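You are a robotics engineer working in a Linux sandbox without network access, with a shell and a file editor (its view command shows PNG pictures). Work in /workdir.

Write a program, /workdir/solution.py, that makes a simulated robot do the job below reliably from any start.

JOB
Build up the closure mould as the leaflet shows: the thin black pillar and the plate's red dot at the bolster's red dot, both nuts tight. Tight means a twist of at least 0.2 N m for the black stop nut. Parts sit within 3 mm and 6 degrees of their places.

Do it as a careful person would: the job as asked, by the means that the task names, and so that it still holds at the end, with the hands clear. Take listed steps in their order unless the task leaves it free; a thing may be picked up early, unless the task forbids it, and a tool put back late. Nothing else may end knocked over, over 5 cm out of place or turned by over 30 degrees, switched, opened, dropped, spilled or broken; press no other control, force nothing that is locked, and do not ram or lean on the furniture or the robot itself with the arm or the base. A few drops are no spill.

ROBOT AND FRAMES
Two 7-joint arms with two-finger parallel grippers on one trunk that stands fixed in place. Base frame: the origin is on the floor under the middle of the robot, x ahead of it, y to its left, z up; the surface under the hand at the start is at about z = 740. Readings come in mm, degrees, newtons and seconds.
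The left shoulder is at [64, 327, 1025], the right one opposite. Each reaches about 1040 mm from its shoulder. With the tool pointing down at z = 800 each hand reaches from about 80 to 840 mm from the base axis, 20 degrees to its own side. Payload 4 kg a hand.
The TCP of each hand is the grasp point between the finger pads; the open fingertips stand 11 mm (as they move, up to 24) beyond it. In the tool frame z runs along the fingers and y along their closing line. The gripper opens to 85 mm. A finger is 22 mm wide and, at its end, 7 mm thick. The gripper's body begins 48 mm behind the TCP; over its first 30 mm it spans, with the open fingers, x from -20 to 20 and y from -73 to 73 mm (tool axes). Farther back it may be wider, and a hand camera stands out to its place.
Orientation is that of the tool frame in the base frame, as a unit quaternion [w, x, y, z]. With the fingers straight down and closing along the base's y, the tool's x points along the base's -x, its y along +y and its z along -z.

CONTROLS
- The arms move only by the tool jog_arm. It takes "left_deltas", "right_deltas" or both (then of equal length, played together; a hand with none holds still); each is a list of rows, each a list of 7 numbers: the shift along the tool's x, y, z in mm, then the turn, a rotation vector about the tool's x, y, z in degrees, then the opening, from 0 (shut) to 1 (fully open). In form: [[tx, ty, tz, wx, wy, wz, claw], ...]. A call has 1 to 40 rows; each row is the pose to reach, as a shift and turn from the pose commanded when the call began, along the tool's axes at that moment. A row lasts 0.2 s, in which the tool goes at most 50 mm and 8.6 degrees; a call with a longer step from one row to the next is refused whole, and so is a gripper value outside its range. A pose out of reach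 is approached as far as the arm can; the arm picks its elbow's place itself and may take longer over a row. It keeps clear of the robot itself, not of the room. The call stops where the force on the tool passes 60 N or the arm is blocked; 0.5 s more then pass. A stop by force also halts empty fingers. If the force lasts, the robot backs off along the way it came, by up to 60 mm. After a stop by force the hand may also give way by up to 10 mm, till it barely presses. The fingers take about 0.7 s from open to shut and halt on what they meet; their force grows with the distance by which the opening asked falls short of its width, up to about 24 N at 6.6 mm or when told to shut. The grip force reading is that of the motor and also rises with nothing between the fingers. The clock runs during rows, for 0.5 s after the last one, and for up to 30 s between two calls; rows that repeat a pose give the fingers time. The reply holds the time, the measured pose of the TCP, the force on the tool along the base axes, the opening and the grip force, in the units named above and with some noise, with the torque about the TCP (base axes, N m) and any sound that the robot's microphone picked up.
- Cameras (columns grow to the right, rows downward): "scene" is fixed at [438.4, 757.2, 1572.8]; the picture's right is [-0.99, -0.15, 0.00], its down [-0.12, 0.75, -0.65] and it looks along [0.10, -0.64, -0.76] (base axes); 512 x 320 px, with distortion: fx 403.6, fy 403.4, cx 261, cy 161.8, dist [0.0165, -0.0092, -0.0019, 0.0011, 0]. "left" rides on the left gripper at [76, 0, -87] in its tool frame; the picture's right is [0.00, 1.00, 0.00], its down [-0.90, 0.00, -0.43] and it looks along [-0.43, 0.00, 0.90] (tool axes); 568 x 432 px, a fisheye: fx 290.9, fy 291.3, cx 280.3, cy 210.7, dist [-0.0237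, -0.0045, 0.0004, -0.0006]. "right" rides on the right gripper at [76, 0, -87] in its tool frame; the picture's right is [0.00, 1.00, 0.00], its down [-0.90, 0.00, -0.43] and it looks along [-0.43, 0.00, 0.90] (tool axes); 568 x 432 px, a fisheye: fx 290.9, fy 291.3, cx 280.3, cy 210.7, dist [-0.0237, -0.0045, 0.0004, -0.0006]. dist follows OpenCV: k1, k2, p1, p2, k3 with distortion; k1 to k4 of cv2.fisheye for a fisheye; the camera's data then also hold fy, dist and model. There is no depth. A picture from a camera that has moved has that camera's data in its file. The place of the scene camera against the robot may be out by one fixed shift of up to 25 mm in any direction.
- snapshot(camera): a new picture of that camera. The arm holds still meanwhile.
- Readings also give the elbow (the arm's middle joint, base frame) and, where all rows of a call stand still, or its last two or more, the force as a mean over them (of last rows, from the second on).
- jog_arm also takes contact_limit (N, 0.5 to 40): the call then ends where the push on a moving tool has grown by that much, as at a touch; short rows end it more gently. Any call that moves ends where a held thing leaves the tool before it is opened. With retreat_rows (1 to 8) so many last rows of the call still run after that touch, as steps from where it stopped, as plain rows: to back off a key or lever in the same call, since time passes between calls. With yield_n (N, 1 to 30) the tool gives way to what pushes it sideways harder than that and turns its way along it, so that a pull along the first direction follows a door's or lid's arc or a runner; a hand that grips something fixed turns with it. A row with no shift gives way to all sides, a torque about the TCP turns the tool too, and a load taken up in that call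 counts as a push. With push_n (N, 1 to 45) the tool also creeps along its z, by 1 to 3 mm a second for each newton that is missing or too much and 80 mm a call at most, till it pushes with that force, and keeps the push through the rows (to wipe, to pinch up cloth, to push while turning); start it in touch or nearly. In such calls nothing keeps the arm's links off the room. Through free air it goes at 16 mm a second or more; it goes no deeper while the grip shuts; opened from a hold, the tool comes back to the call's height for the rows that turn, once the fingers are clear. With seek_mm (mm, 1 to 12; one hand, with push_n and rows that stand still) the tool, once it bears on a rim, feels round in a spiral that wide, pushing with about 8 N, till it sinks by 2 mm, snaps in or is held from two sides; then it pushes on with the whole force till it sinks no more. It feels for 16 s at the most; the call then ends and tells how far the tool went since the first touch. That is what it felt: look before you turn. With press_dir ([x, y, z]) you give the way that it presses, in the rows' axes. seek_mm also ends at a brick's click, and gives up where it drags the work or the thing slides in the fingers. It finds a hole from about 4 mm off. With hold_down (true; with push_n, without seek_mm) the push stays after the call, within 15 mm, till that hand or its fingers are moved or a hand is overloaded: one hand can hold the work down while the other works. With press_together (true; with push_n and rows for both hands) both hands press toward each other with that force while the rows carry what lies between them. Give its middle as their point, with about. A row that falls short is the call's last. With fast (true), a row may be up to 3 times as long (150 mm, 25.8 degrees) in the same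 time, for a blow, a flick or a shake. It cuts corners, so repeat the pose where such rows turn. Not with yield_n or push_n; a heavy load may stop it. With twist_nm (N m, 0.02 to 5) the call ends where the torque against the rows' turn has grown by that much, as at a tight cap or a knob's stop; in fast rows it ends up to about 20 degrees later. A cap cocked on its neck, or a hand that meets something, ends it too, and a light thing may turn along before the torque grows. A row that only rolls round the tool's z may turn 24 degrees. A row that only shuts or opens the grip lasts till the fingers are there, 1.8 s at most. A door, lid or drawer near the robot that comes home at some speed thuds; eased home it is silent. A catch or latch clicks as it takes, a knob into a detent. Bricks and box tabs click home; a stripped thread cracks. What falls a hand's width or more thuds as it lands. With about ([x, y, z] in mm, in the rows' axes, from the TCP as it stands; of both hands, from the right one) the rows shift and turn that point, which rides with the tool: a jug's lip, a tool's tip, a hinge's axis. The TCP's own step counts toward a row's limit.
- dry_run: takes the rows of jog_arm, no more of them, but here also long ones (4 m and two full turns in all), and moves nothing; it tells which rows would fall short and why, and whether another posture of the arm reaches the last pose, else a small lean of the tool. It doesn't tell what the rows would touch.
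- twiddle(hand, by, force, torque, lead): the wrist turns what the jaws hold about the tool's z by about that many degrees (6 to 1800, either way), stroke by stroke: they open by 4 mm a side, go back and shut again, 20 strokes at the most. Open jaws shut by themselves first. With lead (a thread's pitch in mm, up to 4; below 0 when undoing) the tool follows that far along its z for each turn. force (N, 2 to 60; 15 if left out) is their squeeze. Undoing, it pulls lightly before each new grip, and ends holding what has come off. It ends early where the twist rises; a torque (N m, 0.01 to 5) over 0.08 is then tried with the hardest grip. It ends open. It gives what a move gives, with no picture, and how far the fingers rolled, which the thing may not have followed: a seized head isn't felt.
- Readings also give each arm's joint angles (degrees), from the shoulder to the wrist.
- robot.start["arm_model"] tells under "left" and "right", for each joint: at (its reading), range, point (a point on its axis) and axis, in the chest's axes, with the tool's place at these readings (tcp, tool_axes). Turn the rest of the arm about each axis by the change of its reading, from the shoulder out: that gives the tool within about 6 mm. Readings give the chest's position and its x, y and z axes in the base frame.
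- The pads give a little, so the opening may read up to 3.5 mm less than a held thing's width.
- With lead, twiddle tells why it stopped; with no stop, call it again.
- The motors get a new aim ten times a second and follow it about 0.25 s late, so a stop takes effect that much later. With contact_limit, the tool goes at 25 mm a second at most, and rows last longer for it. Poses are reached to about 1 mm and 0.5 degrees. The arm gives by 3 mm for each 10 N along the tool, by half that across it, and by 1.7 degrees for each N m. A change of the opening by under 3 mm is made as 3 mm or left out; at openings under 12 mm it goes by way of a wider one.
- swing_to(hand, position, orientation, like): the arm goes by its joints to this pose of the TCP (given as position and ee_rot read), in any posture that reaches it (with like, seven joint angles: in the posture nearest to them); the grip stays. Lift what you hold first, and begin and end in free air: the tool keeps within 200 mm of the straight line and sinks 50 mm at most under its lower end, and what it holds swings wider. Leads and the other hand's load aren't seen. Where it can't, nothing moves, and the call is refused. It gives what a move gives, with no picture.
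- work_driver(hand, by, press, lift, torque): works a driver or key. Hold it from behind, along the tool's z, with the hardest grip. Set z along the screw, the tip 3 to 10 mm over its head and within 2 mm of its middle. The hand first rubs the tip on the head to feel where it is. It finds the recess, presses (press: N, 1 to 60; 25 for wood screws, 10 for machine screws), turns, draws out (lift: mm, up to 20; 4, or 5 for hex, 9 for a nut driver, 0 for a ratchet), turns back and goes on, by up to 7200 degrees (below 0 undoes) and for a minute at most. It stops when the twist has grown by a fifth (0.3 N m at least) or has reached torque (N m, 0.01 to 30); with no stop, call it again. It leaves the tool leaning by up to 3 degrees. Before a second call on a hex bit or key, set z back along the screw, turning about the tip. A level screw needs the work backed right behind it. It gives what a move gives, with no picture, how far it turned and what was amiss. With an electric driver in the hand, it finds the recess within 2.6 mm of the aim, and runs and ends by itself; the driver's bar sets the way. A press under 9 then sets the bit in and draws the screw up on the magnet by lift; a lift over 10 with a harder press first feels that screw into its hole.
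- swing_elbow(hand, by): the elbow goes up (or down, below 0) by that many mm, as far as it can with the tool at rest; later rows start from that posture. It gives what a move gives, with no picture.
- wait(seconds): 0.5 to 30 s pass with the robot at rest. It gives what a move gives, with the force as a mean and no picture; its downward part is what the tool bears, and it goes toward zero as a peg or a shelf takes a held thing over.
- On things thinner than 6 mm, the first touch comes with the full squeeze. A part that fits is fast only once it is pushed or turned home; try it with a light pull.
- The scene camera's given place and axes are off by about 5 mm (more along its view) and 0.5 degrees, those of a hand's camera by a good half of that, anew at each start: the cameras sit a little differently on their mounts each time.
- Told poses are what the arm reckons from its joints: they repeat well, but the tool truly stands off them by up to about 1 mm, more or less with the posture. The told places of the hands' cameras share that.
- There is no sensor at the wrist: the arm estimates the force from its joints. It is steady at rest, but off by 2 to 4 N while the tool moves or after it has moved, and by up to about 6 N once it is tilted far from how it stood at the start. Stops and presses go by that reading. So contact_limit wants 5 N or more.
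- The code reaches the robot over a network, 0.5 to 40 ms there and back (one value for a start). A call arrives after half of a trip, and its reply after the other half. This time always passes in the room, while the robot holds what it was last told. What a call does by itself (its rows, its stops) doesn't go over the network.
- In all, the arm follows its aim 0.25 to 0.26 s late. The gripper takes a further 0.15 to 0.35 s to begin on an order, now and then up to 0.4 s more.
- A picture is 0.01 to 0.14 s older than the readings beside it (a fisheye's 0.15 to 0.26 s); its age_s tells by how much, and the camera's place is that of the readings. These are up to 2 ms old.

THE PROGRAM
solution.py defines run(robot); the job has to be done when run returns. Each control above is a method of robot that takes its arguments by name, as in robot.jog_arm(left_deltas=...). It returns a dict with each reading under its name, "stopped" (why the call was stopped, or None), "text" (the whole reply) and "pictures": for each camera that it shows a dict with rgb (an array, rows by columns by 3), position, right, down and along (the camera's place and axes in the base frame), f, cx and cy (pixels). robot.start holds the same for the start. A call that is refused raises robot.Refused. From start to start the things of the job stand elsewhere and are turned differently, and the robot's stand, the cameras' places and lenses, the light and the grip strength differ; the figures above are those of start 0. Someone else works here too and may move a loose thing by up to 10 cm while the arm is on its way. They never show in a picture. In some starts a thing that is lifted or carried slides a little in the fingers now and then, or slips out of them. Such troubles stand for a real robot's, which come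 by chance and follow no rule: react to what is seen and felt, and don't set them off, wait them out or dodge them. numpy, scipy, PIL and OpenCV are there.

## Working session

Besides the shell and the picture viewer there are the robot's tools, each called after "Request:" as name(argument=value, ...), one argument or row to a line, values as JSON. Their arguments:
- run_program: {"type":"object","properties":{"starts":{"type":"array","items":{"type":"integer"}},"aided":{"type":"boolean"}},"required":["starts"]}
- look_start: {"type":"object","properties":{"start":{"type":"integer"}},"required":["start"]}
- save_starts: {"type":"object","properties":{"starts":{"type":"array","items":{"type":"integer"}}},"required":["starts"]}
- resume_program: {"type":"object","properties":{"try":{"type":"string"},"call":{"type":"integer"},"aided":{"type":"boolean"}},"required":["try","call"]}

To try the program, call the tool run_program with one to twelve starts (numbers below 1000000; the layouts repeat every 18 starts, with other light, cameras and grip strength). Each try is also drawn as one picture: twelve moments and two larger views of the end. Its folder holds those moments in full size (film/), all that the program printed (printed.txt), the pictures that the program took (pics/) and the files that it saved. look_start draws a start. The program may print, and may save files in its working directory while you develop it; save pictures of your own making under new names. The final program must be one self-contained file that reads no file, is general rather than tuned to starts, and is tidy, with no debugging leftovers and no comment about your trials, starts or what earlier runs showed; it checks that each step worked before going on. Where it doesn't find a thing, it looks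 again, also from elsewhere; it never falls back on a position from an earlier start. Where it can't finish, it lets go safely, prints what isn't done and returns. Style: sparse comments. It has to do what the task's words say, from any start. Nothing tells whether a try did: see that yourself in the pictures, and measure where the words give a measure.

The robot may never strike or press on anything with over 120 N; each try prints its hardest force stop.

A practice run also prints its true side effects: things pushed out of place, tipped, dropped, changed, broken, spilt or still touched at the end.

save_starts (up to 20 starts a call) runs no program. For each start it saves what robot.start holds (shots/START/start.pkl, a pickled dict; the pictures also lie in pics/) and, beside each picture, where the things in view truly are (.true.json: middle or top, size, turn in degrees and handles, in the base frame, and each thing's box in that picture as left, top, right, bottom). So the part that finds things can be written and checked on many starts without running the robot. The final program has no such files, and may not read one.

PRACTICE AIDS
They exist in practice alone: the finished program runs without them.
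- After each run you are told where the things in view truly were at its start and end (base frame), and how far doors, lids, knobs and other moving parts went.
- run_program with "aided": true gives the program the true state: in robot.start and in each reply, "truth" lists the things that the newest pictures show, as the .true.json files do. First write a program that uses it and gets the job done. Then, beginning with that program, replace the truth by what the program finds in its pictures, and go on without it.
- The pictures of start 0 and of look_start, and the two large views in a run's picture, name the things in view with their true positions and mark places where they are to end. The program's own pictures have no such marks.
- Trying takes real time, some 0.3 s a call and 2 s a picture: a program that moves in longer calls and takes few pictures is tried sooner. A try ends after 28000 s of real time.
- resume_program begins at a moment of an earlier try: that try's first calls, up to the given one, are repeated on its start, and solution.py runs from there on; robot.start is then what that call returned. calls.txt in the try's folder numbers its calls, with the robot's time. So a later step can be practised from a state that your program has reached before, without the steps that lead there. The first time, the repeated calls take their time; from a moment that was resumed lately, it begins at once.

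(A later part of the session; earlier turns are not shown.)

Request:
run_program(
  starts=[108,109,110,111,112,113,114,115,116,117,118,119],
  aided=true,
)

```text
start 108: the program ran to its end; ended at 1058 s after 358 calls; force stops 0; side effects: none; picture: runs/019_start108/film.png
truly, at the start (base frame, mm): thin black pillar middle [724.0, 302.0, 787.0], turned -77.0 degrees; die spring middle [546.0, -18.0, 752.0], turned -125.0 degrees; guide pillar middle [736.0, 252.0, 787.0], turned -77.0 degrees; die spring middle [680.0, -108.0, 752.0], turned -93.0 degrees; guide pillar middle [700.0, 404.0, 787.0], turned -77.0 degrees; die spring middle [541.0, -183.0, 752.0], turned -7.0 degrees; guide pillar middle [712.0, 353.0, 787.0], turned -77.0 degrees; die spring middle [502.0, -135.0, 752.0], turned 88.0 degrees; mould core middle [517.0, 424.0, 776.0], turned -164.0 degrees; stripper ring middle [470.0, -53.0, 748.0], turned -132.0 degrees; mould core middle [493.0, 120.0, 776.0], turned 88.0 degrees; stripper ring middle [583.0, -104.0, 748.0], turned 17.0 degrees; mould core middle [631.0, 244.0, 776.0], turned -170.0 degrees; stripper ring middle [606.0, -168.0, 748.0], turned -112.0 degrees; mould core middle [730.0, 37.0, 776.0], turned -62.0 degrees; stripper ring middle [603.0, -359.0, 748.0], turned 4.0 degrees
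truly, at the end (base frame, mm): thin black pillar middle [594.0, 146.0, 808.0], turned -92.0 degrees; guide pillar middle [594.0, -6.0, 808.0], turned -107.0 degrees; die spring middle [595.0, -6.0, 804.0], turned -64.0 degrees; guide pillar middle [686.0, 146.0, 808.0], turned -107.0 degrees; die spring middle [687.0, -7.0, 804.0], turned -8.0 degrees; guide pillar middle [686.0, -6.0, 808.0], turned -107.0 degrees; mould core middle [667.0, 37.0, 812.0], turned -180.0 degrees; stripper ring middle [614.0, 103.0, 827.0], turned -103.0 degrees; mould core middle [667.0, 103.0, 812.0], turned 90.0 degrees; stripper ring middle [668.0, 103.0, 827.0], turned 76.0 degrees; mould core middle [613.0, 103.0, 812.0], turned -179.0 degrees; stripper ring middle [668.0, 37.0, 827.0], turned -98.0 degrees; mould core middle [613.0, 37.0, 812.0], turned -90.0 degrees; stripper ring middle [614.0, 37.0, 827.0], turned 33.0 degrees; stripper plate middle [641.0, 70.0, 838.0], turned -90.0 degrees; black stop nut middle [640.0, -10.0, 843.0], turned 44.0 degrees
The mould is built up and both nuts are tight.

start 109: the program ran to its end; ended at 1410 s after 594 calls; force stops 0; side effects: none; picture: runs/019_start109/film.png
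truly, at the start (base frame, mm): thin black pillar middle [744.0, 259.0, 787.0], turned -78.0 degrees; die spring middle [572.0, -420.0, 752.0], turned 5.0 degrees; guide pillar middle [755.0, 209.0, 787.0], turned -78.0 degrees; die spring middle [581.0, -261.0, 752.0], turned -122.0 degrees; guide pillar middle [721.0, 361.0, 787.0], turned -78.0 degrees; die spring middle [684.0, -514.0, 752.0], turned 136.0 degrees; guide pillar middle [733.0, 310.0, 787.0], turned -78.0 degrees; die spring middle [537.0, -187.0, 752.0], turned -108.0 degrees; mould core middle [526.0, 301.0, 776.0], turned 89.0 degrees; stripper ring middle [511.0, -113.0, 748.0], turned -79.0 degrees; mould core middle [596.0, 161.0, 776.0], turned -14.0 degrees; stripper ring middle [501.0, -394.0, 748.0], turned 124.0 degrees; mould core middle [544.0, 130.0, 776.0], turned -92.0 degrees; stripper ring middle [735.0, -92.0, 748.0], turned 127.0 degrees; mould core middle [531.0, 9.0, 776.0], turned 120.0 degrees; stripper ring middle [584.0, -364.0, 748.0], turned -84.0 degrees
truly, at the end (base frame, mm): thin black pillar middle [594.0, 46.0, 808.0], turned -107.0 degrees; die spring middle [594.0, -106.0, 804.0], turned 95.0 degrees; guide pillar middle [686.0, -106.0, 808.0], turned -63.0 degrees; die spring middle [686.0, -106.0, 804.0], turned 177.0 degrees; guide pillar middle [594.0, -106.0, 808.0], turned -108.0 degrees; guide pillar middle [686.0, 46.0, 808.0], turned -108.0 degrees; die spring middle [594.0, 45.0, 804.0], turned -168.0 degrees; mould core middle [613.0, -63.0, 812.0], turned 0.0 degrees; stripper ring middle [668.0, 2.0, 827.0], turned -19.0 degrees; mould core middle [667.0, 3.0, 812.0], turned 0.0 degrees; stripper ring middle [667.0, -63.0, 827.0], turned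 124.0 degrees; mould core middle [613.0, 3.0, 812.0], turned -90.0 degrees; stripper ring middle [736.0, -3.0, 748.0], turned 131.0 degrees; mould core middle [667.0, -63.0, 812.0], turned 90.0 degrees; stripper ring middle [613.0, 3.0, 827.0], turned -98.0 degrees; stripper plate middle [640.0, -30.0, 838.0], turned -90.0 degrees
Looking again: the fingers did not close on the ring.
Looking again: the spring slipped out of the fingers.
Looking again: there is no way to take the ring to its place.
Looking again: there is no way to take the ring to its place.
Looking again: there is no way to take the ring to its place.
Looking again: there is no way to take the ring to its place.
Looking again: no ring is at hand.
Looking again: there is no way to take the ring to its place.
Looking again: there is no way to take the ring to its place.
Looking again: there is no way to take the ring to its place.
Looking again: there is no way to take the ring to its place.
Looking again: there is no way to take the ring to its place.
Stopped: a ring cannot be brought into its place. Not built in: 1 ring, 2 nut.

start 110: the program ran to its end; ended at 1149 s after 389 calls; force stops 0; side effects: none; picture: runs/019_start110/film.png
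truly, at the start (base frame, mm): thin black pillar middle [736.0, 275.0, 787.0], turned -82.0 degrees; die spring middle [552.0, -23.0, 752.0], turned 164.0 degrees; guide pillar middle [743.0, 224.0, 787.0], turned -82.0 degrees; die spring middle [595.0, -187.0, 752.0], turned -49.0 degrees; guide pillar middle [722.0, 378.0, 787.0], turned -82.0 degrees; die spring middle [969.0, -234.0, 752.0], turned -19.0 degrees; guide pillar middle [729.0, 327.0, 787.0], turned -82.0 degrees; die spring middle [675.0, -466.0, 752.0], turned -11.0 degrees; mould core middle [573.0, 441.0, 776.0], turned 17.0 degrees; stripper ring middle [623.0, -320.0, 748.0], turned 129.0 degrees; mould core middle [635.0, 163.0, 776.0], turned -142.0 degrees; stripper ring middle [618.0, -402.0, 748.0], turned 49.0 degrees; mould core middle [804.0, 53.0, 776.0], turned 165.0 degrees; stripper ring middle [643.0, -252.0, 748.0], turned -127.0 degrees; mould core middle [604.0, 20.0, 776.0], turned 40.0 degrees; stripper ring middle [578.0, -240.0, 748.0], turned -92.0 degrees
truly, at the end (base frame, mm): thin black pillar middle [644.0, 46.0, 809.0], turned -112.0 degrees; die spring middle [645.0, 45.0, 804.0], turned 149.0 degrees; guide pillar middle [736.0, 46.0, 808.0], turned -98.0 degrees; guide pillar middle [736.0, -106.0, 808.0], turned -82.0 degrees; die spring middle [645.0, -106.0, 804.0], turned 69.0 degrees; guide pillar middle [644.0, -106.0, 808.0], turned -112.0 degrees; die spring middle [736.0, -106.0, 804.0], turned 35.0 degrees; mould core middle [717.0, 3.0, 812.0], turned -90.0 degrees; stripper ring middle [664.0, 3.0, 827.0], turned 114.0 degrees; mould core middle [663.0, 3.0, 812.0], turned -179.0 degrees; stripper ring middle [717.0, -63.0, 827.0], turned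 94.0 degrees; mould core middle [663.0, -63.0, 812.0], turned 179.0 degrees; stripper ring middle [718.0, 3.0, 827.0], turned -158.0 degrees; mould core middle [717.0, -63.0, 812.0], turned 91.0 degrees; stripper ring middle [664.0, -63.0, 827.0], turned -78.0 degrees; stripper plate middle [691.0, -30.0, 838.0], turned -90.0 degrees
Looking again: the plate slipped out of the fingers.
The mould is built up and both nuts are tight.

start 111: the program ran to its end; ended at 1037 s after 345 calls; force stops 0; side effects: none; picture: runs/019_start111/film.png
truly, at the start (base frame, mm): thin black pillar middle [654.0, -363.0, 787.0], turned -123.0 degrees; die spring middle [373.0, -449.0, 752.0], turned 162.0 degrees; guide pillar middle [626.0, -407.0, 787.0], turned -123.0 degrees; die spring middle [163.0, -867.0, 752.0], turned 165.0 degrees; guide pillar middle [711.0, -276.0, 787.0], turned -123.0 degrees; die spring middle [173.0, -683.0, 752.0], turned -56.0 degrees; guide pillar middle [682.0, -319.0, 787.0], turned -123.0 degrees; die spring middle [238.0, -632.0, 752.0], turned 100.0 degrees; mould core middle [660.0, -518.0, 776.0], turned 52.0 degrees; stripper ring middle [293.0, -478.0, 748.0], turned -13.0 degrees; mould core middle [588.0, -577.0, 776.0], turned 170.0 degrees; stripper ring middle [108.0, -666.0, 748.0], turned -164.0 degrees; mould core middle [469.0, -377.0, 776.0], turned -80.0 degrees; stripper ring middle [136.0, -738.0, 748.0], turned -34.0 degrees; mould core middle [690.0, -90.0, 776.0], turned 33.0 degrees; stripper ring middle [312.0, -581.0, 748.0], turned 100.0 degrees
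truly, at the end (base frame, mm): thin black pillar middle [488.0, -423.0, 808.0], turned -138.0 degrees; die spring middle [381.0, -530.0, 804.0], turned -142.0 degrees; guide pillar middle [446.0, -595.0, 808.0], turned -137.0 degrees; die spring middle [488.0, -424.0, 804.0], turned 151.0 degrees; guide pillar middle [380.0, -530.0, 808.0], turned -153.0 degrees; die spring middle [554.0, -488.0, 804.0], turned 5.0 degrees; guide pillar middle [553.0, -488.0, 808.0], turned -138.0 degrees; die spring middle [446.0, -596.0, 804.0], turned 86.0 degrees; mould core middle [471.0, -467.0, 812.0], turned 45.0 degrees; stripper ring middle [425.0, -514.0, 827.0], turned 19.0 degrees; mould core middle [510.0, -505.0, 812.0], turned 135.0 degrees; stripper ring middle [463.0, -552.0, 827.0], turned -148.0 degrees; mould core middle [463.0, -551.0, 812.0], turned -45.0 degrees; stripper ring middle [471.0, -467.0, 827.0], turned -18.0 degrees; mould core middle [425.0, -513.0, 812.0], turned -46.0 degrees; stripper ring middle [510.0, -505.0, 827.0], turned 161.0 degrees
Looking again: the fingers did not close on the spring.
The mould is built up and both nuts are tight.

start 112: the program ran to its end; ended at 1374 s after 363 calls; force stops 0; side effects: none; picture: runs/019_start112/film.png
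truly, at the start (base frame, mm): thin black pillar middle [644.0, 213.0, 787.0], turned -72.0 degrees; die spring middle [684.0, 57.0, 752.0], turned 84.0 degrees; guide pillar middle [660.0, 163.0, 787.0], turned -72.0 degrees; die spring middle [636.0, -57.0, 752.0], turned 98.0 degrees; guide pillar middle [613.0, 312.0, 787.0], turned -72.0 degrees; die spring middle [645.0, -108.0, 752.0], turned 177.0 degrees; guide pillar middle [628.0, 262.0, 787.0], turned -72.0 degrees; die spring middle [488.0, -175.0, 752.0], turned 152.0 degrees; mould core middle [573.0, 383.0, 776.0], turned -154.0 degrees; stripper ring middle [413.0, -30.0, 748.0], turned 116.0 degrees; mould core middle [500.0, 202.0, 776.0], turned -15.0 degrees; stripper ring middle [514.0, -377.0, 748.0], turned 25.0 degrees; mould core middle [400.0, 53.0, 776.0], turned 41.0 degrees; stripper ring middle [577.0, -246.0, 748.0], turned -65.0 degrees; mould core middle [740.0, 402.0, 776.0], turned 103.0 degrees; stripper ring middle [433.0, -326.0, 748.0], turned -12.0 degrees
truly, at the end (base frame, mm): thin black pillar middle [494.0, 96.0, 808.0], turned -87.0 degrees; guide pillar middle [586.0, 96.0, 808.0], turned -87.0 degrees; guide pillar middle [586.0, -56.0, 808.0], turned -102.0 degrees; die spring middle [587.0, -57.0, 804.0], turned 161.0 degrees; guide pillar middle [494.0, -56.0, 808.0], turned -102.0 degrees; mould core middle [513.0, 53.0, 812.0], turned -180.0 degrees; stripper ring middle [567.0, -14.0, 827.0], turned 131.0 degrees; mould core middle [567.0, 53.0, 812.0], turned 1.0 degrees; stripper ring middle [567.0, 53.0, 827.0], turned 55.0 degrees; mould core middle [513.0, -13.0, 812.0], turned 0.0 degrees; stripper ring middle [513.0, 53.0, 827.0], turned -95.0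 degrees; mould core middle [567.0, -13.0, 812.0], turned 90.0 degrees; stripper ring middle [513.0, -13.0, 827.0], turned 18.0 degrees; stripper plate middle [540.0, 20.0, 838.0], turned -90.0 degrees; black stop nut middle [540.0, -60.0, 843.0], turned 72.0 degrees; black stop nut middle [540.0, 100.0, 843.0], turned 71.0 degrees
The mould is built up and both nuts are tight.

start 113: the program ran to its end; ended at 1284 s after 396 calls; force stops 0; side effects: none; picture: runs/019_start113/film.png
truly, at the start (base frame, mm): thin black pillar middle [669.0, 187.0, 787.0], turned -92.0 degrees; die spring middle [677.0, -92.0, 752.0], turned 88.0 degrees; guide pillar middle [668.0, 135.0, 787.0], turned -92.0 degrees; die spring middle [504.0, -199.0, 752.0], turned -78.0 degrees; guide pillar middle [672.0, 291.0, 787.0], turned -92.0 degrees; die spring middle [371.0, -153.0, 752.0], turned -128.0 degrees; guide pillar middle [670.0, 239.0, 787.0], turned -92.0 degrees; die spring middle [655.0, -159.0, 752.0], turned 2.0 degrees; mould core middle [628.0, 372.0, 776.0], turned -174.0 degrees; stripper ring middle [588.0, -223.0, 748.0], turned -72.0 degrees; mould core middle [401.0, 108.0, 776.0], turned 55.0 degrees; stripper ring middle [437.0, -155.0, 748.0], turned 39.0 degrees; mould core middle [557.0, 198.0, 776.0], turned 44.0 degrees; stripper ring middle [424.0, 18.0, 748.0], turned -111.0 degrees; mould core middle [689.0, 31.0, 776.0], turned 167.0 degrees; stripper ring middle [424.0, -243.0, 748.0], turned -33.0 degrees
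truly, at the end (base frame, mm): thin black pillar middle [494.0, 96.0, 809.0], turned -106.0 degrees; die spring middle [494.0, -56.0, 804.0], turned 118.0 degrees; guide pillar middle [586.0, 96.0, 809.0], turned -106.0 degrees; guide pillar middle [586.0, -56.0, 808.0], turned -121.0 degrees; die spring middle [494.0, 95.0, 804.0], turned -113.0 degrees; guide pillar middle [494.0, -56.0, 808.0], turned -106.0 degrees; die spring middle [586.0, -56.0, 804.0], turned -58.0 degrees; mould core middle [567.0, 53.0, 812.0], turned -179.0 degrees; stripper ring middle [513.0, 52.0, 827.0], turned -102.0 degrees; mould core middle [567.0, -13.0, 812.0], turned 0.0 degrees; stripper ring middle [567.0, -13.0, 827.0], turned 54.0 degrees; mould core middle [513.0, 53.0, 812.0], turned 0.0 degrees; stripper ring middle [566.0, 53.0, 827.0], turned 129.0 degrees; mould core middle [513.0, -13.0, 812.0], turned -180.0 degrees; stripper ring middle [513.0, -13.0, 827.0], turned -7.0 degrees; stripper plate middle [540.0, 20.0, 838.0], turned -90.0 degrees
Looking again: the fingers did not close on the ring.
Looking again: the nut did not come tight.
The mould is built up and both nuts are tight.

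start 114: the program ran to its end; ended at 1361 s after 384 calls; force stops 0; side effects: none; picture: runs/019_start114/film.png
truly, at the start (base frame, mm): thin black pillar middle [636.0, 354.0, 787.0], turned -94.0 degrees; die spring middle [486.0, 200.0, 752.0], turned -21.0 degrees; guide pillar middle [632.0, 302.0, 787.0], turned -94.0 degrees; die spring middle [430.0, -251.0, 752.0], turned 131.0 degrees; guide pillar middle [644.0, 458.0, 787.0], turned -94.0 degrees; die spring middle [479.0, -333.0, 752.0], turned 92.0 degrees; guide pillar middle [640.0, 406.0, 787.0], turned -94.0 degrees; die spring middle [473.0, -384.0, 752.0], turned -40.0 degrees; mould core middle [519.0, 276.0, 776.0], turned 23.0 degrees; stripper ring middle [444.0, -42.0, 748.0], turned 73.0 degrees; mould core middle [710.0, 259.0, 776.0], turned -157.0 degrees; stripper ring middle [496.0, 132.0, 748.0], turned 102.0 degrees; mould core middle [706.0, 17.0, 776.0], turned 102.0 degrees; stripper ring middle [507.0, -249.0, 748.0], turned -60.0 degrees; mould core middle [677.0, 87.0, 776.0], turned -122.0 degrees; stripper ring middle [551.0, -149.0, 748.0], turned -3.0 degrees
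truly, at the end (base frame, mm): thin black pillar middle [544.0, 146.0, 808.0], turned -110.0 degrees; guide pillar middle [636.0, -6.0, 808.0], turned -125.0 degrees; guide pillar middle [636.0, 146.0, 808.0], turned -140.0 degrees; die spring middle [637.0, -6.0, 804.0], turned 17.0 degrees; guide pillar middle [544.0, -6.0, 808.0], turned -125.0 degrees; die spring middle [545.0, -6.0, 804.0], turned 5.0 degrees; mould core middle [563.0, 103.0, 812.0], turned 0.0 degrees; stripper ring middle [563.0, 103.0, 827.0], turned 87.0 degrees; mould core middle [617.0, 103.0, 812.0], turned -180.0 degrees; stripper ring middle [618.0, 102.0, 827.0], turned 116.0 degrees; mould core middle [563.0, 37.0, 812.0], turned 91.0 degrees; stripper ring middle [563.0, 37.0, 827.0], turned -45.0 degrees; mould core middle [617.0, 37.0, 812.0], turned 180.0 degrees; stripper ring middle [617.0, 37.0, 827.0], turned 12.0 degrees; stripper plate middle [590.0, 70.0, 838.0], turned -90.0 degrees; black stop nut middle [590.0, -10.0, 843.0], turned 78.0 degrees
The mould is built up and both nuts are tight.

start 115: the program ran to its end; ended at 1115 s after 380 calls; force stops 0; side effects: none; picture: runs/019_start115/film.png
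truly, at the start (base frame, mm): thin black pillar middle [757.0, 304.0, 787.0], turned -111.0 degrees; die spring middle [791.0, -72.0, 752.0], turned 166.0 degrees; guide pillar middle [738.0, 256.0, 787.0], turned -111.0 degrees; die spring middle [609.0, -493.0, 752.0], turned 79.0 degrees; guide pillar middle [795.0, 401.0, 787.0], turned -111.0 degrees; die spring middle [598.0, -124.0, 752.0], turned -166.0 degrees; guide pillar middle [776.0, 353.0, 787.0], turned -111.0 degrees; die spring middle [740.0, -462.0, 752.0], turned 86.0 degrees; mould core middle [573.0, 173.0, 776.0], turned 134.0 degrees; stripper ring middle [547.0, -114.0, 748.0], turned 86.0 degrees; mould core middle [657.0, 242.0, 776.0], turned -44.0 degrees; stripper ring middle [588.0, 29.0, 748.0], turned -56.0 degrees; mould core middle [649.0, 172.0, 776.0], turned 81.0 degrees; stripper ring middle [605.0, -340.0, 748.0], turned 127.0 degrees; mould core middle [600.0, 308.0, 776.0], turned -158.0 degrees; stripper ring middle [539.0, -331.0, 748.0], turned -173.0 degrees
truly, at the end (base frame, mm): thin black pillar middle [644.0, 96.0, 809.0], turned -126.0 degrees; die spring middle [645.0, -56.0, 804.0], turned -180.0 degrees; guide pillar middle [736.0, 96.0, 808.0], turned -126.0 degrees; die spring middle [737.0, -56.0, 804.0], turned 109.0 degrees; guide pillar middle [644.0, -56.0, 809.0], turned -142.0 degrees; die spring middle [645.0, 96.0, 804.0], turned 164.0 degrees; guide pillar middle [736.0, -56.0, 809.0], turned -172.0 degrees; mould core middle [663.0, -13.0, 812.0], turned 91.0 degrees; stripper ring middle [663.0, 53.0, 827.0], turned 100.0 degrees; mould core middle [717.0, -13.0, 812.0], turned -90.0 degrees; stripper ring middle [718.0, 53.0, 827.0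], turned -56.0 degrees; mould core middle [717.0, 53.0, 812.0], turned 90.0 degrees; stripper ring middle [717.0, -12.0, 827.0], turned 67.0 degrees; mould core middle [663.0, 53.0, 812.0], turned -180.0 degrees; stripper ring middle [664.0, -13.0, 827.0], turned 142.0 degrees; stripper plate middle [690.0, 21.0, 838.0], turned -90.0 degrees
The mould is built up and both nuts are tight.

start 116: the program ran to its end; ended at 1146 s after 397 calls; force stops 0; side effects: none; picture: runs/019_start116/film.png
truly, at the start (base frame, mm): thin black pillar middle [588.0, 260.0, 787.0], turned -99.0 degrees; die spring middle [469.0, -35.0, 752.0], turned -131.0 degrees; guide pillar middle [579.0, 208.0, 787.0], turned -99.0 degrees; die spring middle [492.0, -473.0, 752.0], turned -80.0 degrees; guide pillar middle [605.0, 362.0, 787.0], turned -99.0 degrees; die spring middle [751.0, -53.0, 752.0], turned -27.0 degrees; guide pillar middle [596.0, 311.0, 787.0], turned -99.0 degrees; die spring middle [458.0, -371.0, 752.0], turned -117.0 degrees; mould core middle [530.0, 489.0, 776.0], turned -130.0 degrees; stripper ring middle [542.0, -303.0, 748.0], turned 38.0 degrees; mould core middle [775.0, 284.0, 776.0], turned -24.0 degrees; stripper ring middle [527.0, -231.0, 748.0], turned -165.0 degrees; mould core middle [693.0, 336.0, 776.0], turned -77.0 degrees; stripper ring middle [458.0, -93.0, 748.0], turned 145.0 degrees; mould core middle [444.0, 72.0, 776.0], turned 129.0 degrees; stripper ring middle [637.0, -176.0, 748.0], turned 81.0 degrees
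truly, at the end (base frame, mm): thin black pillar middle [544.0, 96.0, 808.0], turned -129.0 degrees; guide pillar middle [544.0, -56.0, 809.0], turned -114.0 degrees; die spring middle [637.0, -56.0, 804.0], turned -110.0 degrees; guide pillar middle [636.0, -56.0, 808.0], turned -129.0 degrees; guide pillar middle [636.0, 96.0, 808.0], turned -129.0 degrees; die spring middle [544.0, -57.0, 804.0], turned -68.0 degrees; mould core middle [563.0, 53.0, 812.0], turned -179.0 degrees; stripper ring middle [618.0, -13.0, 827.0], turned 22.0 degrees; mould core middle [563.0, -13.0, 812.0], turned -90.0 degrees; stripper ring middle [563.0, -13.0, 827.0], turned -142.0 degrees; mould core middle [617.0, 53.0, 812.0], turned -89.0 degrees; stripper ring middle [618.0, 53.0, 827.0], turned -156.0 degrees; mould core middle [617.0, -13.0, 812.0], turned 91.0 degrees; stripper ring middle [564.0, 53.0, 827.0], turned 51.0 degrees; stripper plate middle [591.0, 20.0, 838.0], turned -90.0 degrees; black stop nut middle [590.0, -60.0, 843.0], turned -93.0 degrees
Looking again: the fingers did not close on the ring.
The mould is built up and both nuts are tight.

start 117: the program ran to its end; ended at 1162 s after 408 calls; force stops 0; side effects: none; picture: runs/019_start117/film.png
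truly, at the start (base frame, mm): thin black pillar middle [437.0, 686.0, 787.0], turned -27.0 degrees; die spring middle [764.0, 94.0, 752.0], turned 111.0 degrees; guide pillar middle [483.0, 662.0, 787.0], turned -27.0 degrees; die spring middle [767.0, 395.0, 752.0], turned -47.0 degrees; guide pillar middle [344.0, 733.0, 787.0], turned -27.0 degrees; die spring middle [754.0, 243.0, 752.0], turned -50.0 degrees; guide pillar middle [391.0, 709.0, 787.0], turned -27.0 degrees; die spring middle [710.0, 310.0, 752.0], turned -167.0 degrees; mould core middle [309.0, 514.0, 776.0], turned -104.0 degrees; stripper ring middle [587.0, 267.0, 748.0], turned -92.0 degrees; mould core middle [298.0, 619.0, 776.0], turned -132.0 degrees; stripper ring middle [869.0, 238.0, 748.0], turned -104.0 degrees; mould core middle [502.0, 548.0, 776.0], turned 18.0 degrees; stripper ring middle [705.0, 155.0, 748.0], turned 121.0 degrees; mould core middle [757.0, 489.0, 776.0], turned -22.0 degrees; stripper ring middle [816.0, 70.0, 748.0], turned 125.0 degrees
truly, at the end (base frame, mm): thin black pillar middle [529.0, 453.0, 808.0], turned -57.0 degrees; die spring middle [637.0, 345.0, 804.0], turned -174.0 degrees; guide pillar middle [637.0, 345.0, 808.0], turned -57.0 degrees; die spring middle [702.0, 410.0, 804.0], turned -61.0 degrees; guide pillar middle [701.0, 411.0, 808.0], turned -87.0 degrees; guide pillar middle [594.0, 517.0, 808.0], turned -57.0 degrees; die spring middle [529.0, 453.0, 804.0], turned -151.0 degrees; mould core middle [658.0, 427.0, 812.0], turned -135.0 degrees; stripper ring middle [573.0, 435.0, 827.0], turned -77.0 degrees; mould core middle [611.0, 474.0, 812.0], turned -135.0 degrees; stripper ring middle [658.0, 427.0, 827.0],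 turned -29.0 degrees; mould core middle [573.0, 436.0, 812.0], turned 45.0 degrees; stripper ring middle [611.0, 474.0, 827.0], turned -142.0 degrees; mould core middle [620.0, 389.0, 812.0], turned -45.0 degrees; stripper ring middle [620.0, 389.0, 827.0], turned -87.0 degrees; stripper plate middle [615.0, 431.0, 838.0], turned -45.0 degrees
Looking again: the ring slipped out of the fingers.
The mould is built up and both nuts are tight.

start 118: the program ran to its end; ended at 1139 s after 383 calls; force stops 0; side effects: none; picture: runs/019_start118/film.png
truly, at the start (base frame, mm): thin black pillar middle [650.0, 290.0, 787.0], turned -106.0 degrees; die spring middle [477.0, -417.0, 752.0], turned -102.0 degrees; guide pillar middle [636.0, 240.0, 787.0], turned -106.0 degrees; die spring middle [444.0, -162.0, 752.0], turned 145.0 degrees; guide pillar middle [678.0, 390.0, 787.0], turned -106.0 degrees; die spring middle [495.0, -123.0, 752.0], turned 54.0 degrees; guide pillar middle [664.0, 340.0, 787.0], turned -106.0 degrees; die spring middle [505.0, -196.0, 752.0], turned 90.0 degrees; mould core middle [505.0, 125.0, 776.0], turned 119.0 degrees; stripper ring middle [461.0, -251.0, 748.0], turned 151.0 degrees; mould core middle [467.0, 190.0, 776.0], turned 50.0 degrees; stripper ring middle [462.0, 5.0, 748.0], turned -90.0 degrees; mould core middle [620.0, 470.0, 776.0], turned -139.0 degrees; stripper ring middle [532.0, -321.0, 748.0], turned 112.0 degrees; mould core middle [710.0, -39.0, 776.0], turned -104.0 degrees; stripper ring middle [441.0, -57.0, 748.0], turned 157.0 degrees
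truly, at the end (base frame, mm): thin black pillar middle [544.0, 146.0, 808.0], turned -121.0 degrees; die spring middle [545.0, -6.0, 804.0], turned -41.0 degrees; guide pillar middle [636.0, -6.0, 808.0], turned -121.0 degrees; guide pillar middle [544.0, -6.0, 808.0], turned -136.0 degrees; guide pillar middle [636.0, 146.0, 808.0], turned -136.0 degrees; die spring middle [637.0, -7.0, 804.0], turned 91.0 degrees; mould core middle [617.0, 37.0, 812.0], turned 92.0 degrees; stripper ring middle [617.0, 37.0, 827.0], turned -180.0 degrees; mould core middle [617.0, 103.0, 812.0], turned 90.0 degrees; stripper ring middle [617.0, 102.0, 827.0], turned -30.0 degrees; mould core middle [563.0, 103.0, 812.0], turned 180.0 degrees; stripper ring middle [564.0, 36.0, 827.0], turned 142.0 degrees; mould core middle [563.0, 37.0, 812.0], turned -90.0 degrees; stripper ring middle [563.0, 103.0, 827.0], turned 172.0 degrees; stripper plate middle [590.0, 69.0, 838.0], turned -90.0 degrees; black stop nut middle [590.0, -10.0, 843.0], turned 58.0 degrees
The mould is built up and both nuts are tight.

start 119: the program ran to its end; ended at 1080 s after 357 calls; force stops 0; side effects: none; picture: runs/019_start119/film.png
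truly, at the start (base frame, mm): thin black pillar middle [614.0, 163.0, 787.0], turned -87.0 degrees; die spring middle [649.0, -18.0, 752.0], turned -92.0 degrees; guide pillar middle [617.0, 111.0, 787.0], turned -87.0 degrees; die spring middle [495.0, -429.0, 752.0], turned 136.0 degrees; guide pillar middle [610.0, 266.0, 787.0], turned -87.0 degrees; die spring middle [429.0, -316.0, 752.0], turned -119.0 degrees; guide pillar middle [612.0, 215.0, 787.0], turned -87.0 degrees; die spring middle [653.0, -83.0, 752.0], turned -31.0 degrees; mould core middle [453.0, 415.0, 776.0], turned -98.0 degrees; stripper ring middle [394.0, -65.0, 748.0], turned -171.0 degrees; mould core middle [753.0, 266.0, 776.0], turned -68.0 degrees; stripper ring middle [504.0, -305.0, 748.0], turned 62.0 degrees; mould core middle [536.0, 315.0, 776.0], turned -23.0 degrees; stripper ring middle [614.0, -269.0, 748.0], turned -168.0 degrees; mould core middle [424.0, -137.0, 776.0], turned 48.0 degrees; stripper ring middle [428.0, -258.0, 748.0], turned 179.0 degrees
truly, at the end (base frame, mm): thin black pillar middle [494.0, -4.0, 808.0], turned -118.0 degrees; guide pillar middle [494.0, -156.0, 808.0], turned -133.0 degrees; die spring middle [587.0, -156.0, 804.0], turned 106.0 degrees; guide pillar middle [586.0, -156.0, 808.0], turned -87.0 degrees; die spring middle [495.0, -157.0, 804.0], turned -73.0 degrees; guide pillar middle [586.0, -4.0, 808.0], turned -102.0 degrees; mould core middle [567.0, -113.0, 812.0], turned -90.0 degrees; stripper ring middle [567.0, -113.0, 827.0], turned 129.0 degrees; mould core middle [513.0, -113.0, 812.0], turned -90.0 degrees; stripper ring middle [567.0, -47.0, 827.0], turned 92.0 degrees; mould core middle [513.0, -47.0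, 812.0], turned -90.0 degrees; stripper ring middle [514.0, -47.0, 827.0], turned 178.0 degrees; mould core middle [567.0, -47.0, 812.0], turned 89.0 degrees; stripper ring middle [513.0, -113.0, 827.0], turned -105.0 degrees; stripper plate middle [540.0, -80.0, 838.0], turned -90.0 degrees; black stop nut middle [540.0, -160.0, 843.0], turned 102.0 degrees
The mould is built up and both nuts are tight.
```

```bash
cd /workdir; ls runs/019_start109 | head -20; grep -n -E "MOVE|ASTRAY|FOUND|DROPPED|BUILT|searched|review|leaflet" runs/019_start109/printed.txt | cut -c1-260 | head -90
```

```text
calls.txt
film
film.png
log.txt
notes.pkl
pics
pictures.pkl
printed.txt
solution.py
```

View /workdir/runs/019_start109/film.png

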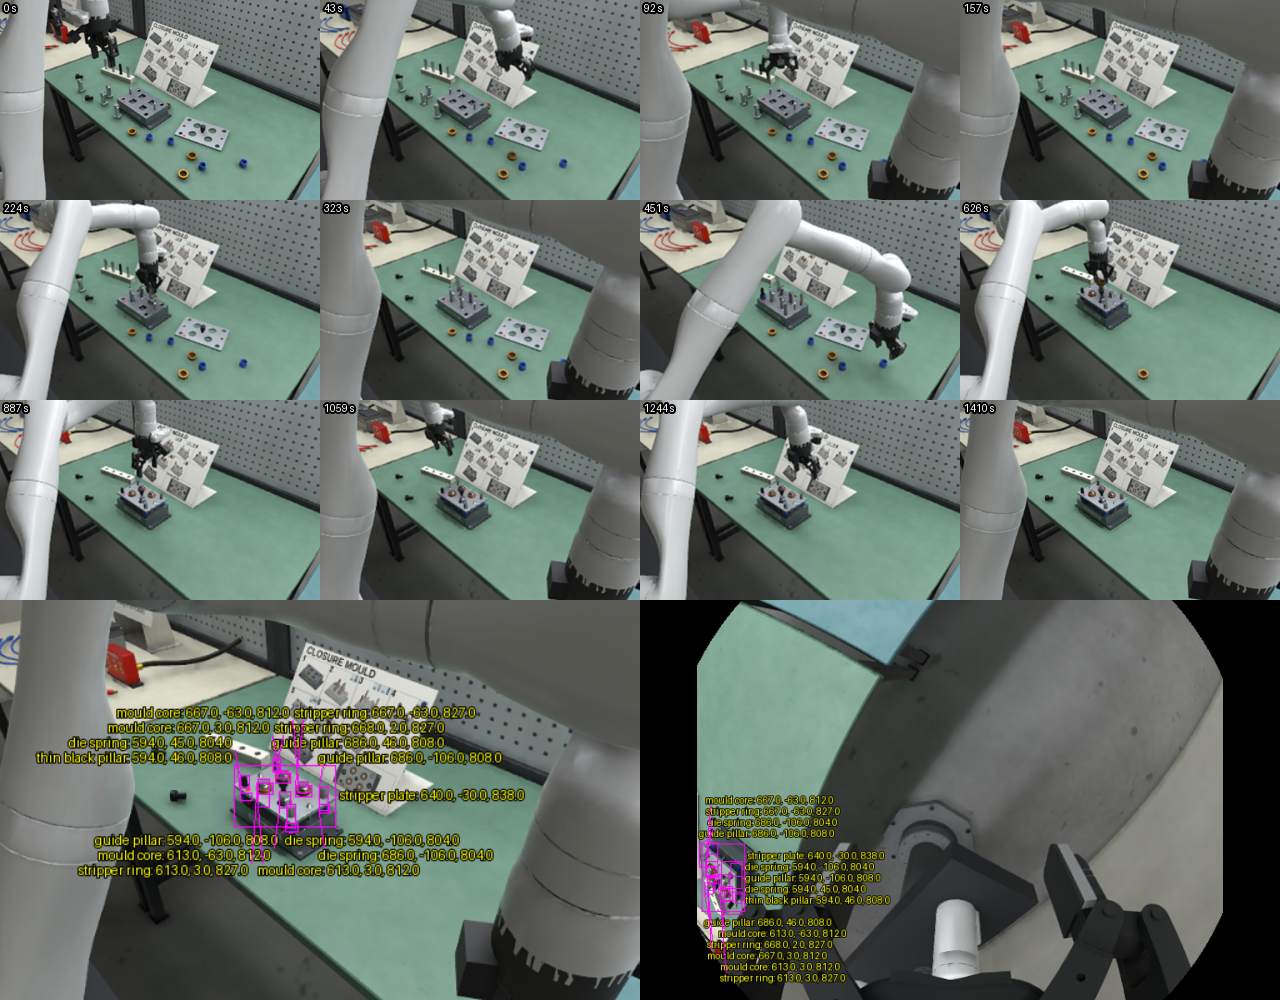

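```bash
cd /workdir; grep -n -E "MOVE|ASTRAY|FOUND|DROPPED|BUILT|searched|review|leaflet|seen" runs/019_start109/log.txt | cut -c1-230 | head -80; cat dev/dv.py dev/log.py; cat dev/t53.py
```

```text
39:[36 92s] leaflet [816.18  31.91 738.86] -91.03 0.59
48:[36 92s] MOVE ring right [734.92 -91.52 748.  ] tilt 0.0 to [ 623. -200.  740.] 0.0 cost 0.71 final False swing None pick 0.0 [ 0. -5.  0.] put -15.03 [ 0. -5.  0.]
53:[39 130s]   seen ring [-0.29 -0.59 -0.04] 0.57 true err [-0.4 -0.1 -0. ]
59:[44 138s] ASTRAY the fingers did not close on the ring
68:[52 147s]   review
70:[52 147s]   FOUND ring [735.7   -2.46 748.  ] 0.0 true err [-0.3  0.5  0. ]
71:[52 147s] MOVE core left [543.12 130.61 776.07] tilt 0.0 to [612.04   2.98 776.  ] 0.0 cost 0.02 final True swing None pick -31.44 [0. 0. 0.] put -30.03 [ 0.  0. -0.]
76:[55 161s]   seen core [-0.87 -0.21  0.03] 0.55 true err [-1.8  0.4  0.1]
93:[67 179s] BUILT core [-33. -27.  36.]
94:[67 179s] MOVE core left [595.81 162.37 776.32] tilt 0.0 to [666.04   2.95 776.  ] 0.0 cost 0.51 final True swing None pick -45.14 [-0. -5. -0.] put -30.03 [-0. -5. -0.]
97:[69 183s]   seen core [-0.43 -0.89 -0.01] 0.53 true err [-0.6  0.5  0.3]
113:[80 201s] BUILT core [-33.  27.  36.]
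114:[80 201s] MOVE core right [531.25  10.43 776.18] tilt 0.0 to [666.01 -63.05 776.  ] 0.0 cost 0.24 final True swing None pick 45.58 [-0. -5. -0.] put 14.97 [ 0. -5.  0.]
119:[83 212s]   seen core [-0.62 -0.8   0.01] 0.74 true err [-0.4  0.6  0.2]
135:[94 230s] BUILT core [33. 27. 36.]
136:[94 230s] MOVE core left [525.92 301.7  776.3 ] tilt 0.0 to [612.01 -63.02 776.  ] 0.0 cost 0.43 final True swing None pick 45.0 [-0. -5. -0.] put -45.03 [ 0. -5.  0.]
141:[97 240s]   seen core [-0.45 -1.34 -0.02] 0.7 true err [-0.5 -0.6  0.3]
169:[118 279s] BUILT core [ 33. -27.  36.]
170:[118 279s] MOVE pillar left [731.56 310.78 787.29] tilt 0.18 to [685.06  45.94 766.5 ] 0.0 cost 0.48 final True swing None pick 0.0 [-0.08 -4.84  0.  ] put -30.03 [ 0. -5. -0.]
175:[121 290s]   seen pillar [-0.32 -0.41 -0.02] 0.78 true err [-1.8  0.4  0.3]
202:[141 328s] BUILT pillar [-76.   46.   26.5]
203:[141 328s] MOVE pillar left [754.43 209.37 787.32] tilt 0.14 to [ 684.99 -106.06  766.5 ] 0.0 cost 1.74 final True swing None pick -44.97 [ -0.12 -24.08  -0.  ] put -30.03 [  0. -24.   0.]
208:[144 340s]   seen pillar [-0.42 -0.57  0.01] 0.83 true err [-1.  -0.2  0.3]
226:[157 361s] BUILT pillar [76.  46.  26.5]
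227:[157 361s] MOVE pillar left [720.4  361.86 787.34] tilt 0.1 to [ 592.99 -106.01  766.5 ] 0.0 cost 0.53 final True swing None pick -0.0 [ 0.07 -5.08  0.  ] put -30.03 [-0. -5. -0.]
230:[159 366s]   seen pillar [-0.47 -1.01 -0.01] 0.65 true err [-1.1 -0.2  0.3]
248:[172 388s] BUILT pillar [ 76.  -46.   26.5]
249:[172 388s] MOVE thin pillar left [742.9  260.34 787.26] tilt 0.26 to [593.06  45.99 766.5 ] 0.0 cost 0.33 final True swing None pick 0.01 [-0.2  -4.83  0.  ] put -30.03 [-0. -5. -0.]
252:[174 392s]   seen thin pillar [-0.84 -0.94 -0.01] 0.63 true err [-1.9  0.4  0.2]
270:[187 413s] BUILT thin pillar [-76.  -46.   26.5]
271:[187 413s] MOVE spring right [ 536.78 -185.61  751.73] tilt 0.0 to [593.06  45.99 792.  ] 0.0 cost 0.37 final True swing None pick 15.0 [0. 0. 0.] put -45.03 [ 0.  0. -0.]
276:[190 424s]   seen spring [-0.52 -0.48 -0.03] 0.61 true err [-0.7  0.9 -0.3]
292:[201 445s] BUILT spring [-76. -46.  52.]
293:[201 445s] MOVE spring right [ 683.12 -513.83  751.71] tilt 0.0 to [685.06  45.94 792.  ] 0.0 cost 1.31 final True swing None pick -15.0 [ -0. -12.   0.] put 44.97 [  0. -12.   0.]
296:[203 451s]   seen spring [-0.22  0.11 -0.03] 0.5 true err [-1.1  0.3 -0.3]
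305:[209 462s] DROPPED spring [ 684.26 -247.86  806.08]
307:[210 464s] ASTRAY the spring slipped out of the fingers
316:[218 479s]   review plate 0.81 spring 0.74 ring 0.71
318:[218 479s]   FOUND spring [ 683.64 -277.28  762.19] 1.22 true err [-0.4 -0.3  1.2]
319:[218 479s] MOVE spring right [ 683.64 -277.28  762.19] tilt 1.22 to [685.06  45.94 792.  ] 0.0 cost 1.26 final True swing None pick -21.62 [  0.93 -11.2    0.  ] put 44.97 [  0. -12.   0.]
322:[220 487s]   seen spring [ 0.21  0.69 -0.05] 0.67 true err [-0.2  0.4  1.1]
338:[231 509s] BUILT spring [-76.  46.  52.]
339:[231 509s] MOVE spring right [ 580.79 -260.09  751.6 ] tilt 0.0 to [ 684.99 -106.06  792.  ] 0.0 cost 0.5 final True swing None pick 15.0 [0. 0. 0.] put -45.03 [ 0.  0. -0.]
342:[233 514s]   seen spring [-0.2   0.3  -0.06] 0.48 true err [-0.4  1.2 -0.5]
358:[244 535s] BUILT spring [76. 46. 52.]
359:[244 535s] MOVE spring right [ 571.42 -419.96  751.75] tilt 0.0 to [ 592.99 -106.01  792.  ] 0.0 cost 0.25 final True swing None pick -45.0 [0. 0. 0.] put 44.97 [0. 0. 0.]
362:[246 539s]   seen spring [-0.38  0.43 -0.06] 0.83 true err [-1.   0.5 -0.3]
378:[257 560s] BUILT spring [ 76. -46.  52.]
379:[257 560s] MOVE plate right [ 711.99 -312.79  760.43] tilt 0.0 to [639.03 -30.04 816.7 ] 0.0 cost 0.37 final True swing None pick 17.53 [-0. -5. -0.] put -0.03 [-0. -5. -0.]
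382:[259 564s]   seen plate [-0.12  0.29  0.12] 0.82 true err 
398:[270 585s] BUILT plate [ 0.   0.  76.7]
399:[270 585s] MOVE ring right [ 584.03 -363.49  747.87] tilt 0.0 to [612.04   2.98 818.7 ] 0.0 cost 1.29 final True swing None pick 0.0 [0. 0. 0.] put -15.03 [ 0.  0. -0.]
402:[272 591s]   seen ring [-0.18  0.21 -0.01] 0.81 true err [-0.2  0.7 -0.1]
418:[283 610s] BUILT ring [-33.  -27.   78.7]
419:[283 610s] MOVE ring right [ 510.7  -112.05  747.92] tilt 0.0 to [666.04   2.95 818.7 ] 0.0 cost 1.95 final True swing None pick -30.0 [ 0. -5.  0.] put 29.97 [-0. -5.  0.]
422:[285 614s]   seen ring [-0.02 -0.49 -0.01] 0.74 true err [-0.3  0.5 -0.1]
438:[296 633s] BUILT ring [-33.   27.   78.7]
439:[296 633s] MOVE ring right [ 500.25 -393.65  748.09] tilt 0.0 to [666.01 -63.05 818.7 ] 0.0 cost 1.67 final True swing None pick -15.0 [0. 0. 0.] put -15.03 [ 0.  0. -0.]
442:[298 638s]   seen ring [ 0.15 -0.08  0.  ] 0.79 true err [-0.6  0.3  0.1]
458:[309 659s] BUILT ring [33.  27.  78.7]
459:[309 659s] ASTRAY there is no way to take the ring to its place
470:[318 688s]   review
473:[318 688s]   FOUND ring [735.44  -2.67 747.92] 0.0 true err [-0.6  0.3 -0.1]
474:[318 688s] ASTRAY there is no way to take the ring to its place
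485:[327 719s]   review
498:[336 743s]   review
501:[336 743s]   FOUND ring [734.96  -3.39 762.42] 167.03 true err [-1.  -0.4 14.4]
502:[336 743s] ASTRAY there is no way to take the ring to its place
513:[345 773s]   review
516:[345 773s]   FOUND ring [737.41  -2.86 760.56] 170.34 true err [ 1.4  0.1 12.6]
517:[345 773s] ASTRAY there is no way to take the ring to its place
528:[354 802s]   review
541:[363 827s]   review
577:[393 896s]   review
613:[423 962s]   review
616:[423 962s] ASTRAY no ring is at hand
627:[432 983s]   review
630:[432 983s]   FOUND ring [735.47  -2.84 748.19] 0.0 true err [-0.5  0.2  0.2]
631:[432 983s] ASTRAY there is no way to take the ring to its place
642:[441 1014s]   review
from util import *
import time, os
for _f in ('p1_geom','p2_things','p2b_hunt','p3_arm','p4_plan', 'p5_look', 'p6_job','log'): exec(compile(open(f'/workdir/dev/{_f}.py').read(),_f,'exec'))
np.set_printoptions(suppress=True,precision=2,linewidth=200)
VERBOSE=True
def log(*a):
    if VERBOSE: print(*[np.round(x, 2) if isinstance(x, (np.ndarray, float, np.floating)) else x for x in a])
def dev_note(*a): pass
def truth(s):
    T={}
    for c in ['scene','left','right']:
        for t in json.load(open(f'/workdir/shots/{s%18}/pics/000_{c}.true.json'))['things']: T[tuple(t['centre'])]=t
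    return list(T.values())
CAMR=np.array([[0,1,0],[-.9026,0,-.4305],[-.4305,0,.9026]]).T
import functools
@functools.lru_cache(None)
def mat_of(f): return View(dict(json.load(open(f[:-4]+'.json')),rgb=cv2.imread(f)[...,::-1])).mat if os.path.exists(f) else None
def load(f,width=None):
    v=View(dict(json.load(open(f[:-4]+'.json')),rgb=cv2.imread(f)[...,::-1]),mat_of(os.path.dirname(f)+'/000_'+('left' if 'left' in os.path.basename(f) else 'right')+'.png')); v.name=f
    v.toolR=v.R@CAMR.T; v.tcp=v.p-v.toolR@CAMERA_AT
    if width is not None: v.cover(carried(hand_balls(round(min(width,85))),v.tcp,v.toolR))
    return v
def rundir(r): return f'/workdir/runs/{r}' if os.path.isdir(f'/workdir/runs/{r}') else sorted(glob.glob(f'/workdir/runs/{r}*'))[0]
def files(r): return [f for f in sorted(glob.glob(f'{rundir(r)}/pics/*.png')) if 'scene' not in f and '/000_' not in f]
def unpickle(f):
    out=[]
    with open(f,'rb') as h:
        while True:
            try: out.append(pickle.load(h))
            except EOFError: return out
class Run:
    def __init__(s,r):
        s.d=rundir(r); s.pics={p[0]:p for p in unpickle(s.d+'/pictures.pkl')}
        s.notes=[(c,tag,[Thing(*t) for t in ts]) for c,tag,ts in unpickle(s.d+'/notes.pkl')] if os.path.exists(s.d+'/notes.pkl') else []
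        s.files=dict(zip(s.pics,sorted(files(r),key=lambda f:int(os.path.basename(f).split('_')[0]))[-len(s.pics):])); assert len(s.files)==len(s.pics)
    def view(s,c):
        _,name,p,R,w,m,held,T=s.pics[c]
        v=load(s.files[c],w).shifted(m); v.tcp,v.toolR,v.width,v.arm=p,R,w,name; v.held=held and Thing(*held); v.truth=T
        return v
class Fake:
    Refused=RuntimeError
    def __init__(s,k): s.start=pickle.load(open(f'/workdir/shots/{k%18}/start.pkl','rb'))
def draw(v,things,k=3,crop=None,others=(),g=1):
    im=cv2.resize(gam(v.rgb[...,::-1],g),None,fx=k,fy=k,interpolation=cv2.INTER_CUBIC)
    for t,col in zip(things,[(0,0,255),(0,255,255),(255,0,255)]*20):
        P,_=t.edges(v.p,others)
        for q in v.project(P): cv2.circle(im,(int(round((q[0]+.5)*k-.5)),int(round((q[1]+.5)*k-.5))),1 if k>2.5 else 0,col,-1)
    if crop:
        c=(v.project(things[0].middle)*k).astype(int); h=int(crop*k)
        im=cv2.copyMakeBorder(im,h,h,h,h,0); c=np.clip(c,0,[im.shape[1]-2*h,im.shape[0]-2*h]); im=im[c[1]:c[1]+2*h,c[0]:c[0]+2*h].copy()
    return im


np.set_printoptions(suppress=True, linewidth=200)
DEV = SimpleNamespace(calls=0, time=0.0, truth=None, last=None)


def log(*a):
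    with open('log.txt', 'a') as f:
        print(f'[{DEV.calls} {DEV.time:.0f}s]', *[np.round(x, 2) if isinstance(x, (np.ndarray, float, np.floating)) else x for x in a], file=f)


class Counted:
    def __init__(self, robot):
        self.r, self.start, self.Refused = robot, robot.start, robot.Refused

    def __getattr__(self, name):
        def call(**kw):
            DEV.calls += 1
            reply = getattr(self.r, name)(**kw)
            DEV.time = reply.get('time_s', DEV.time)
            DEV.truth = reply.get('truth') or DEV.truth
            DEV.last = reply
            text = reply.get('text', '')
            if name not in ('jog_arm', 'snapshot', 'swing_to') or 'sound' in text or 'heard' in text:
                log('  text', name, ' | '.join(l for l in text.split('\n') if not l.startswith(('left_', 'right_', 'chest', 'time_s')))[:600])
            return reply
        return call


def dev_move(arm, p, R, n, options):
    log('    mv', arm.name[0], n, options or '', 'to', np.round(p, 1), 'err', np.round(arm.p - p, 1), np.round(turn_of(arm.R @ R.T), 1), 'F', np.round(arm.force, 1),
        'w', arm.width, 'q', np.round(arm.joints).astype(int), arm.stopped or '')


def dev_picture(arm):
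    import pickle
    with open('pictures.pkl', 'ab') as f:
        pickle.dump((DEV.calls, arm.name, arm.p, arm.R, arm.width, arm.mount, arm.held and (arm.held.kind, arm.held.p, arm.held.R), DEV.truth), f)


def dev_note(tag, *things):
    import pickle
    with open('notes.pkl', 'ab') as f:
        pickle.dump((DEV.calls, tag, [(t.kind, t.p, t.R) for t in things]), f)


def dev_true(thing):
    names = {'core': 'mould core', 'pillar': 'guide pillar', 'thin pillar': 'thin black pillar', 'spring': 'die spring', 'ring': 'stripper ring'}
    T = DEV.truth['things'] if isinstance(DEV.truth, dict) and 'things' in DEV.truth else DEV.truth or []
    c = [np.array(t['centre']) for t in T if isinstance(t, dict) and t.get('name') == names.get(thing.kind)]
    return np.round(thing.middle - min(c, key=lambda x: np.linalg.norm(x - thing.middle)), 1) if c else ''
from t33 import *
def plot(j,t,name):
    im=np.full((500,700,3),255,np.uint8)
    f=lambda p:np.column_stack([350-(p[:,1]-j.mould.p[1])*.9,250-(p[:,0]-j.mould.p[0]-50)*.9]).astype(np.int32)
    for o in j.things():
        for h in o.hulls(): cv2.polylines(im,[cv2.convexHull(f(h))],True,(0,0,255) if o is t else (0,0,0),1)
    cv2.putText(im,name,(5,20),0,.6,(0,0,0)); return im
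ims=[]
for i in map(int,sys.argv[1:]):
    j,t,g=case(i); th=j.things(t); P=pushes(j.arms,t,th)
    print(i,t.kind,t.middle,heading(t.R[:,2]),'holds',len(j.holds(t,STEEP+SLANTED+CROSSWISE,th)),'pushes',len(P),sorted({(round(heading(p.shift)),round(np.linalg.norm(p.shift))) for p in P})[-12:])
    ims.append(plot(j,t,str(i)))
ims+=[ims[0]*0]*(len(ims)%2)
cv2.imwrite('/workdir/v/a.png',np.vstack([np.hstack(ims[k:k+2]) for k in range(0,len(ims),2)]))
```

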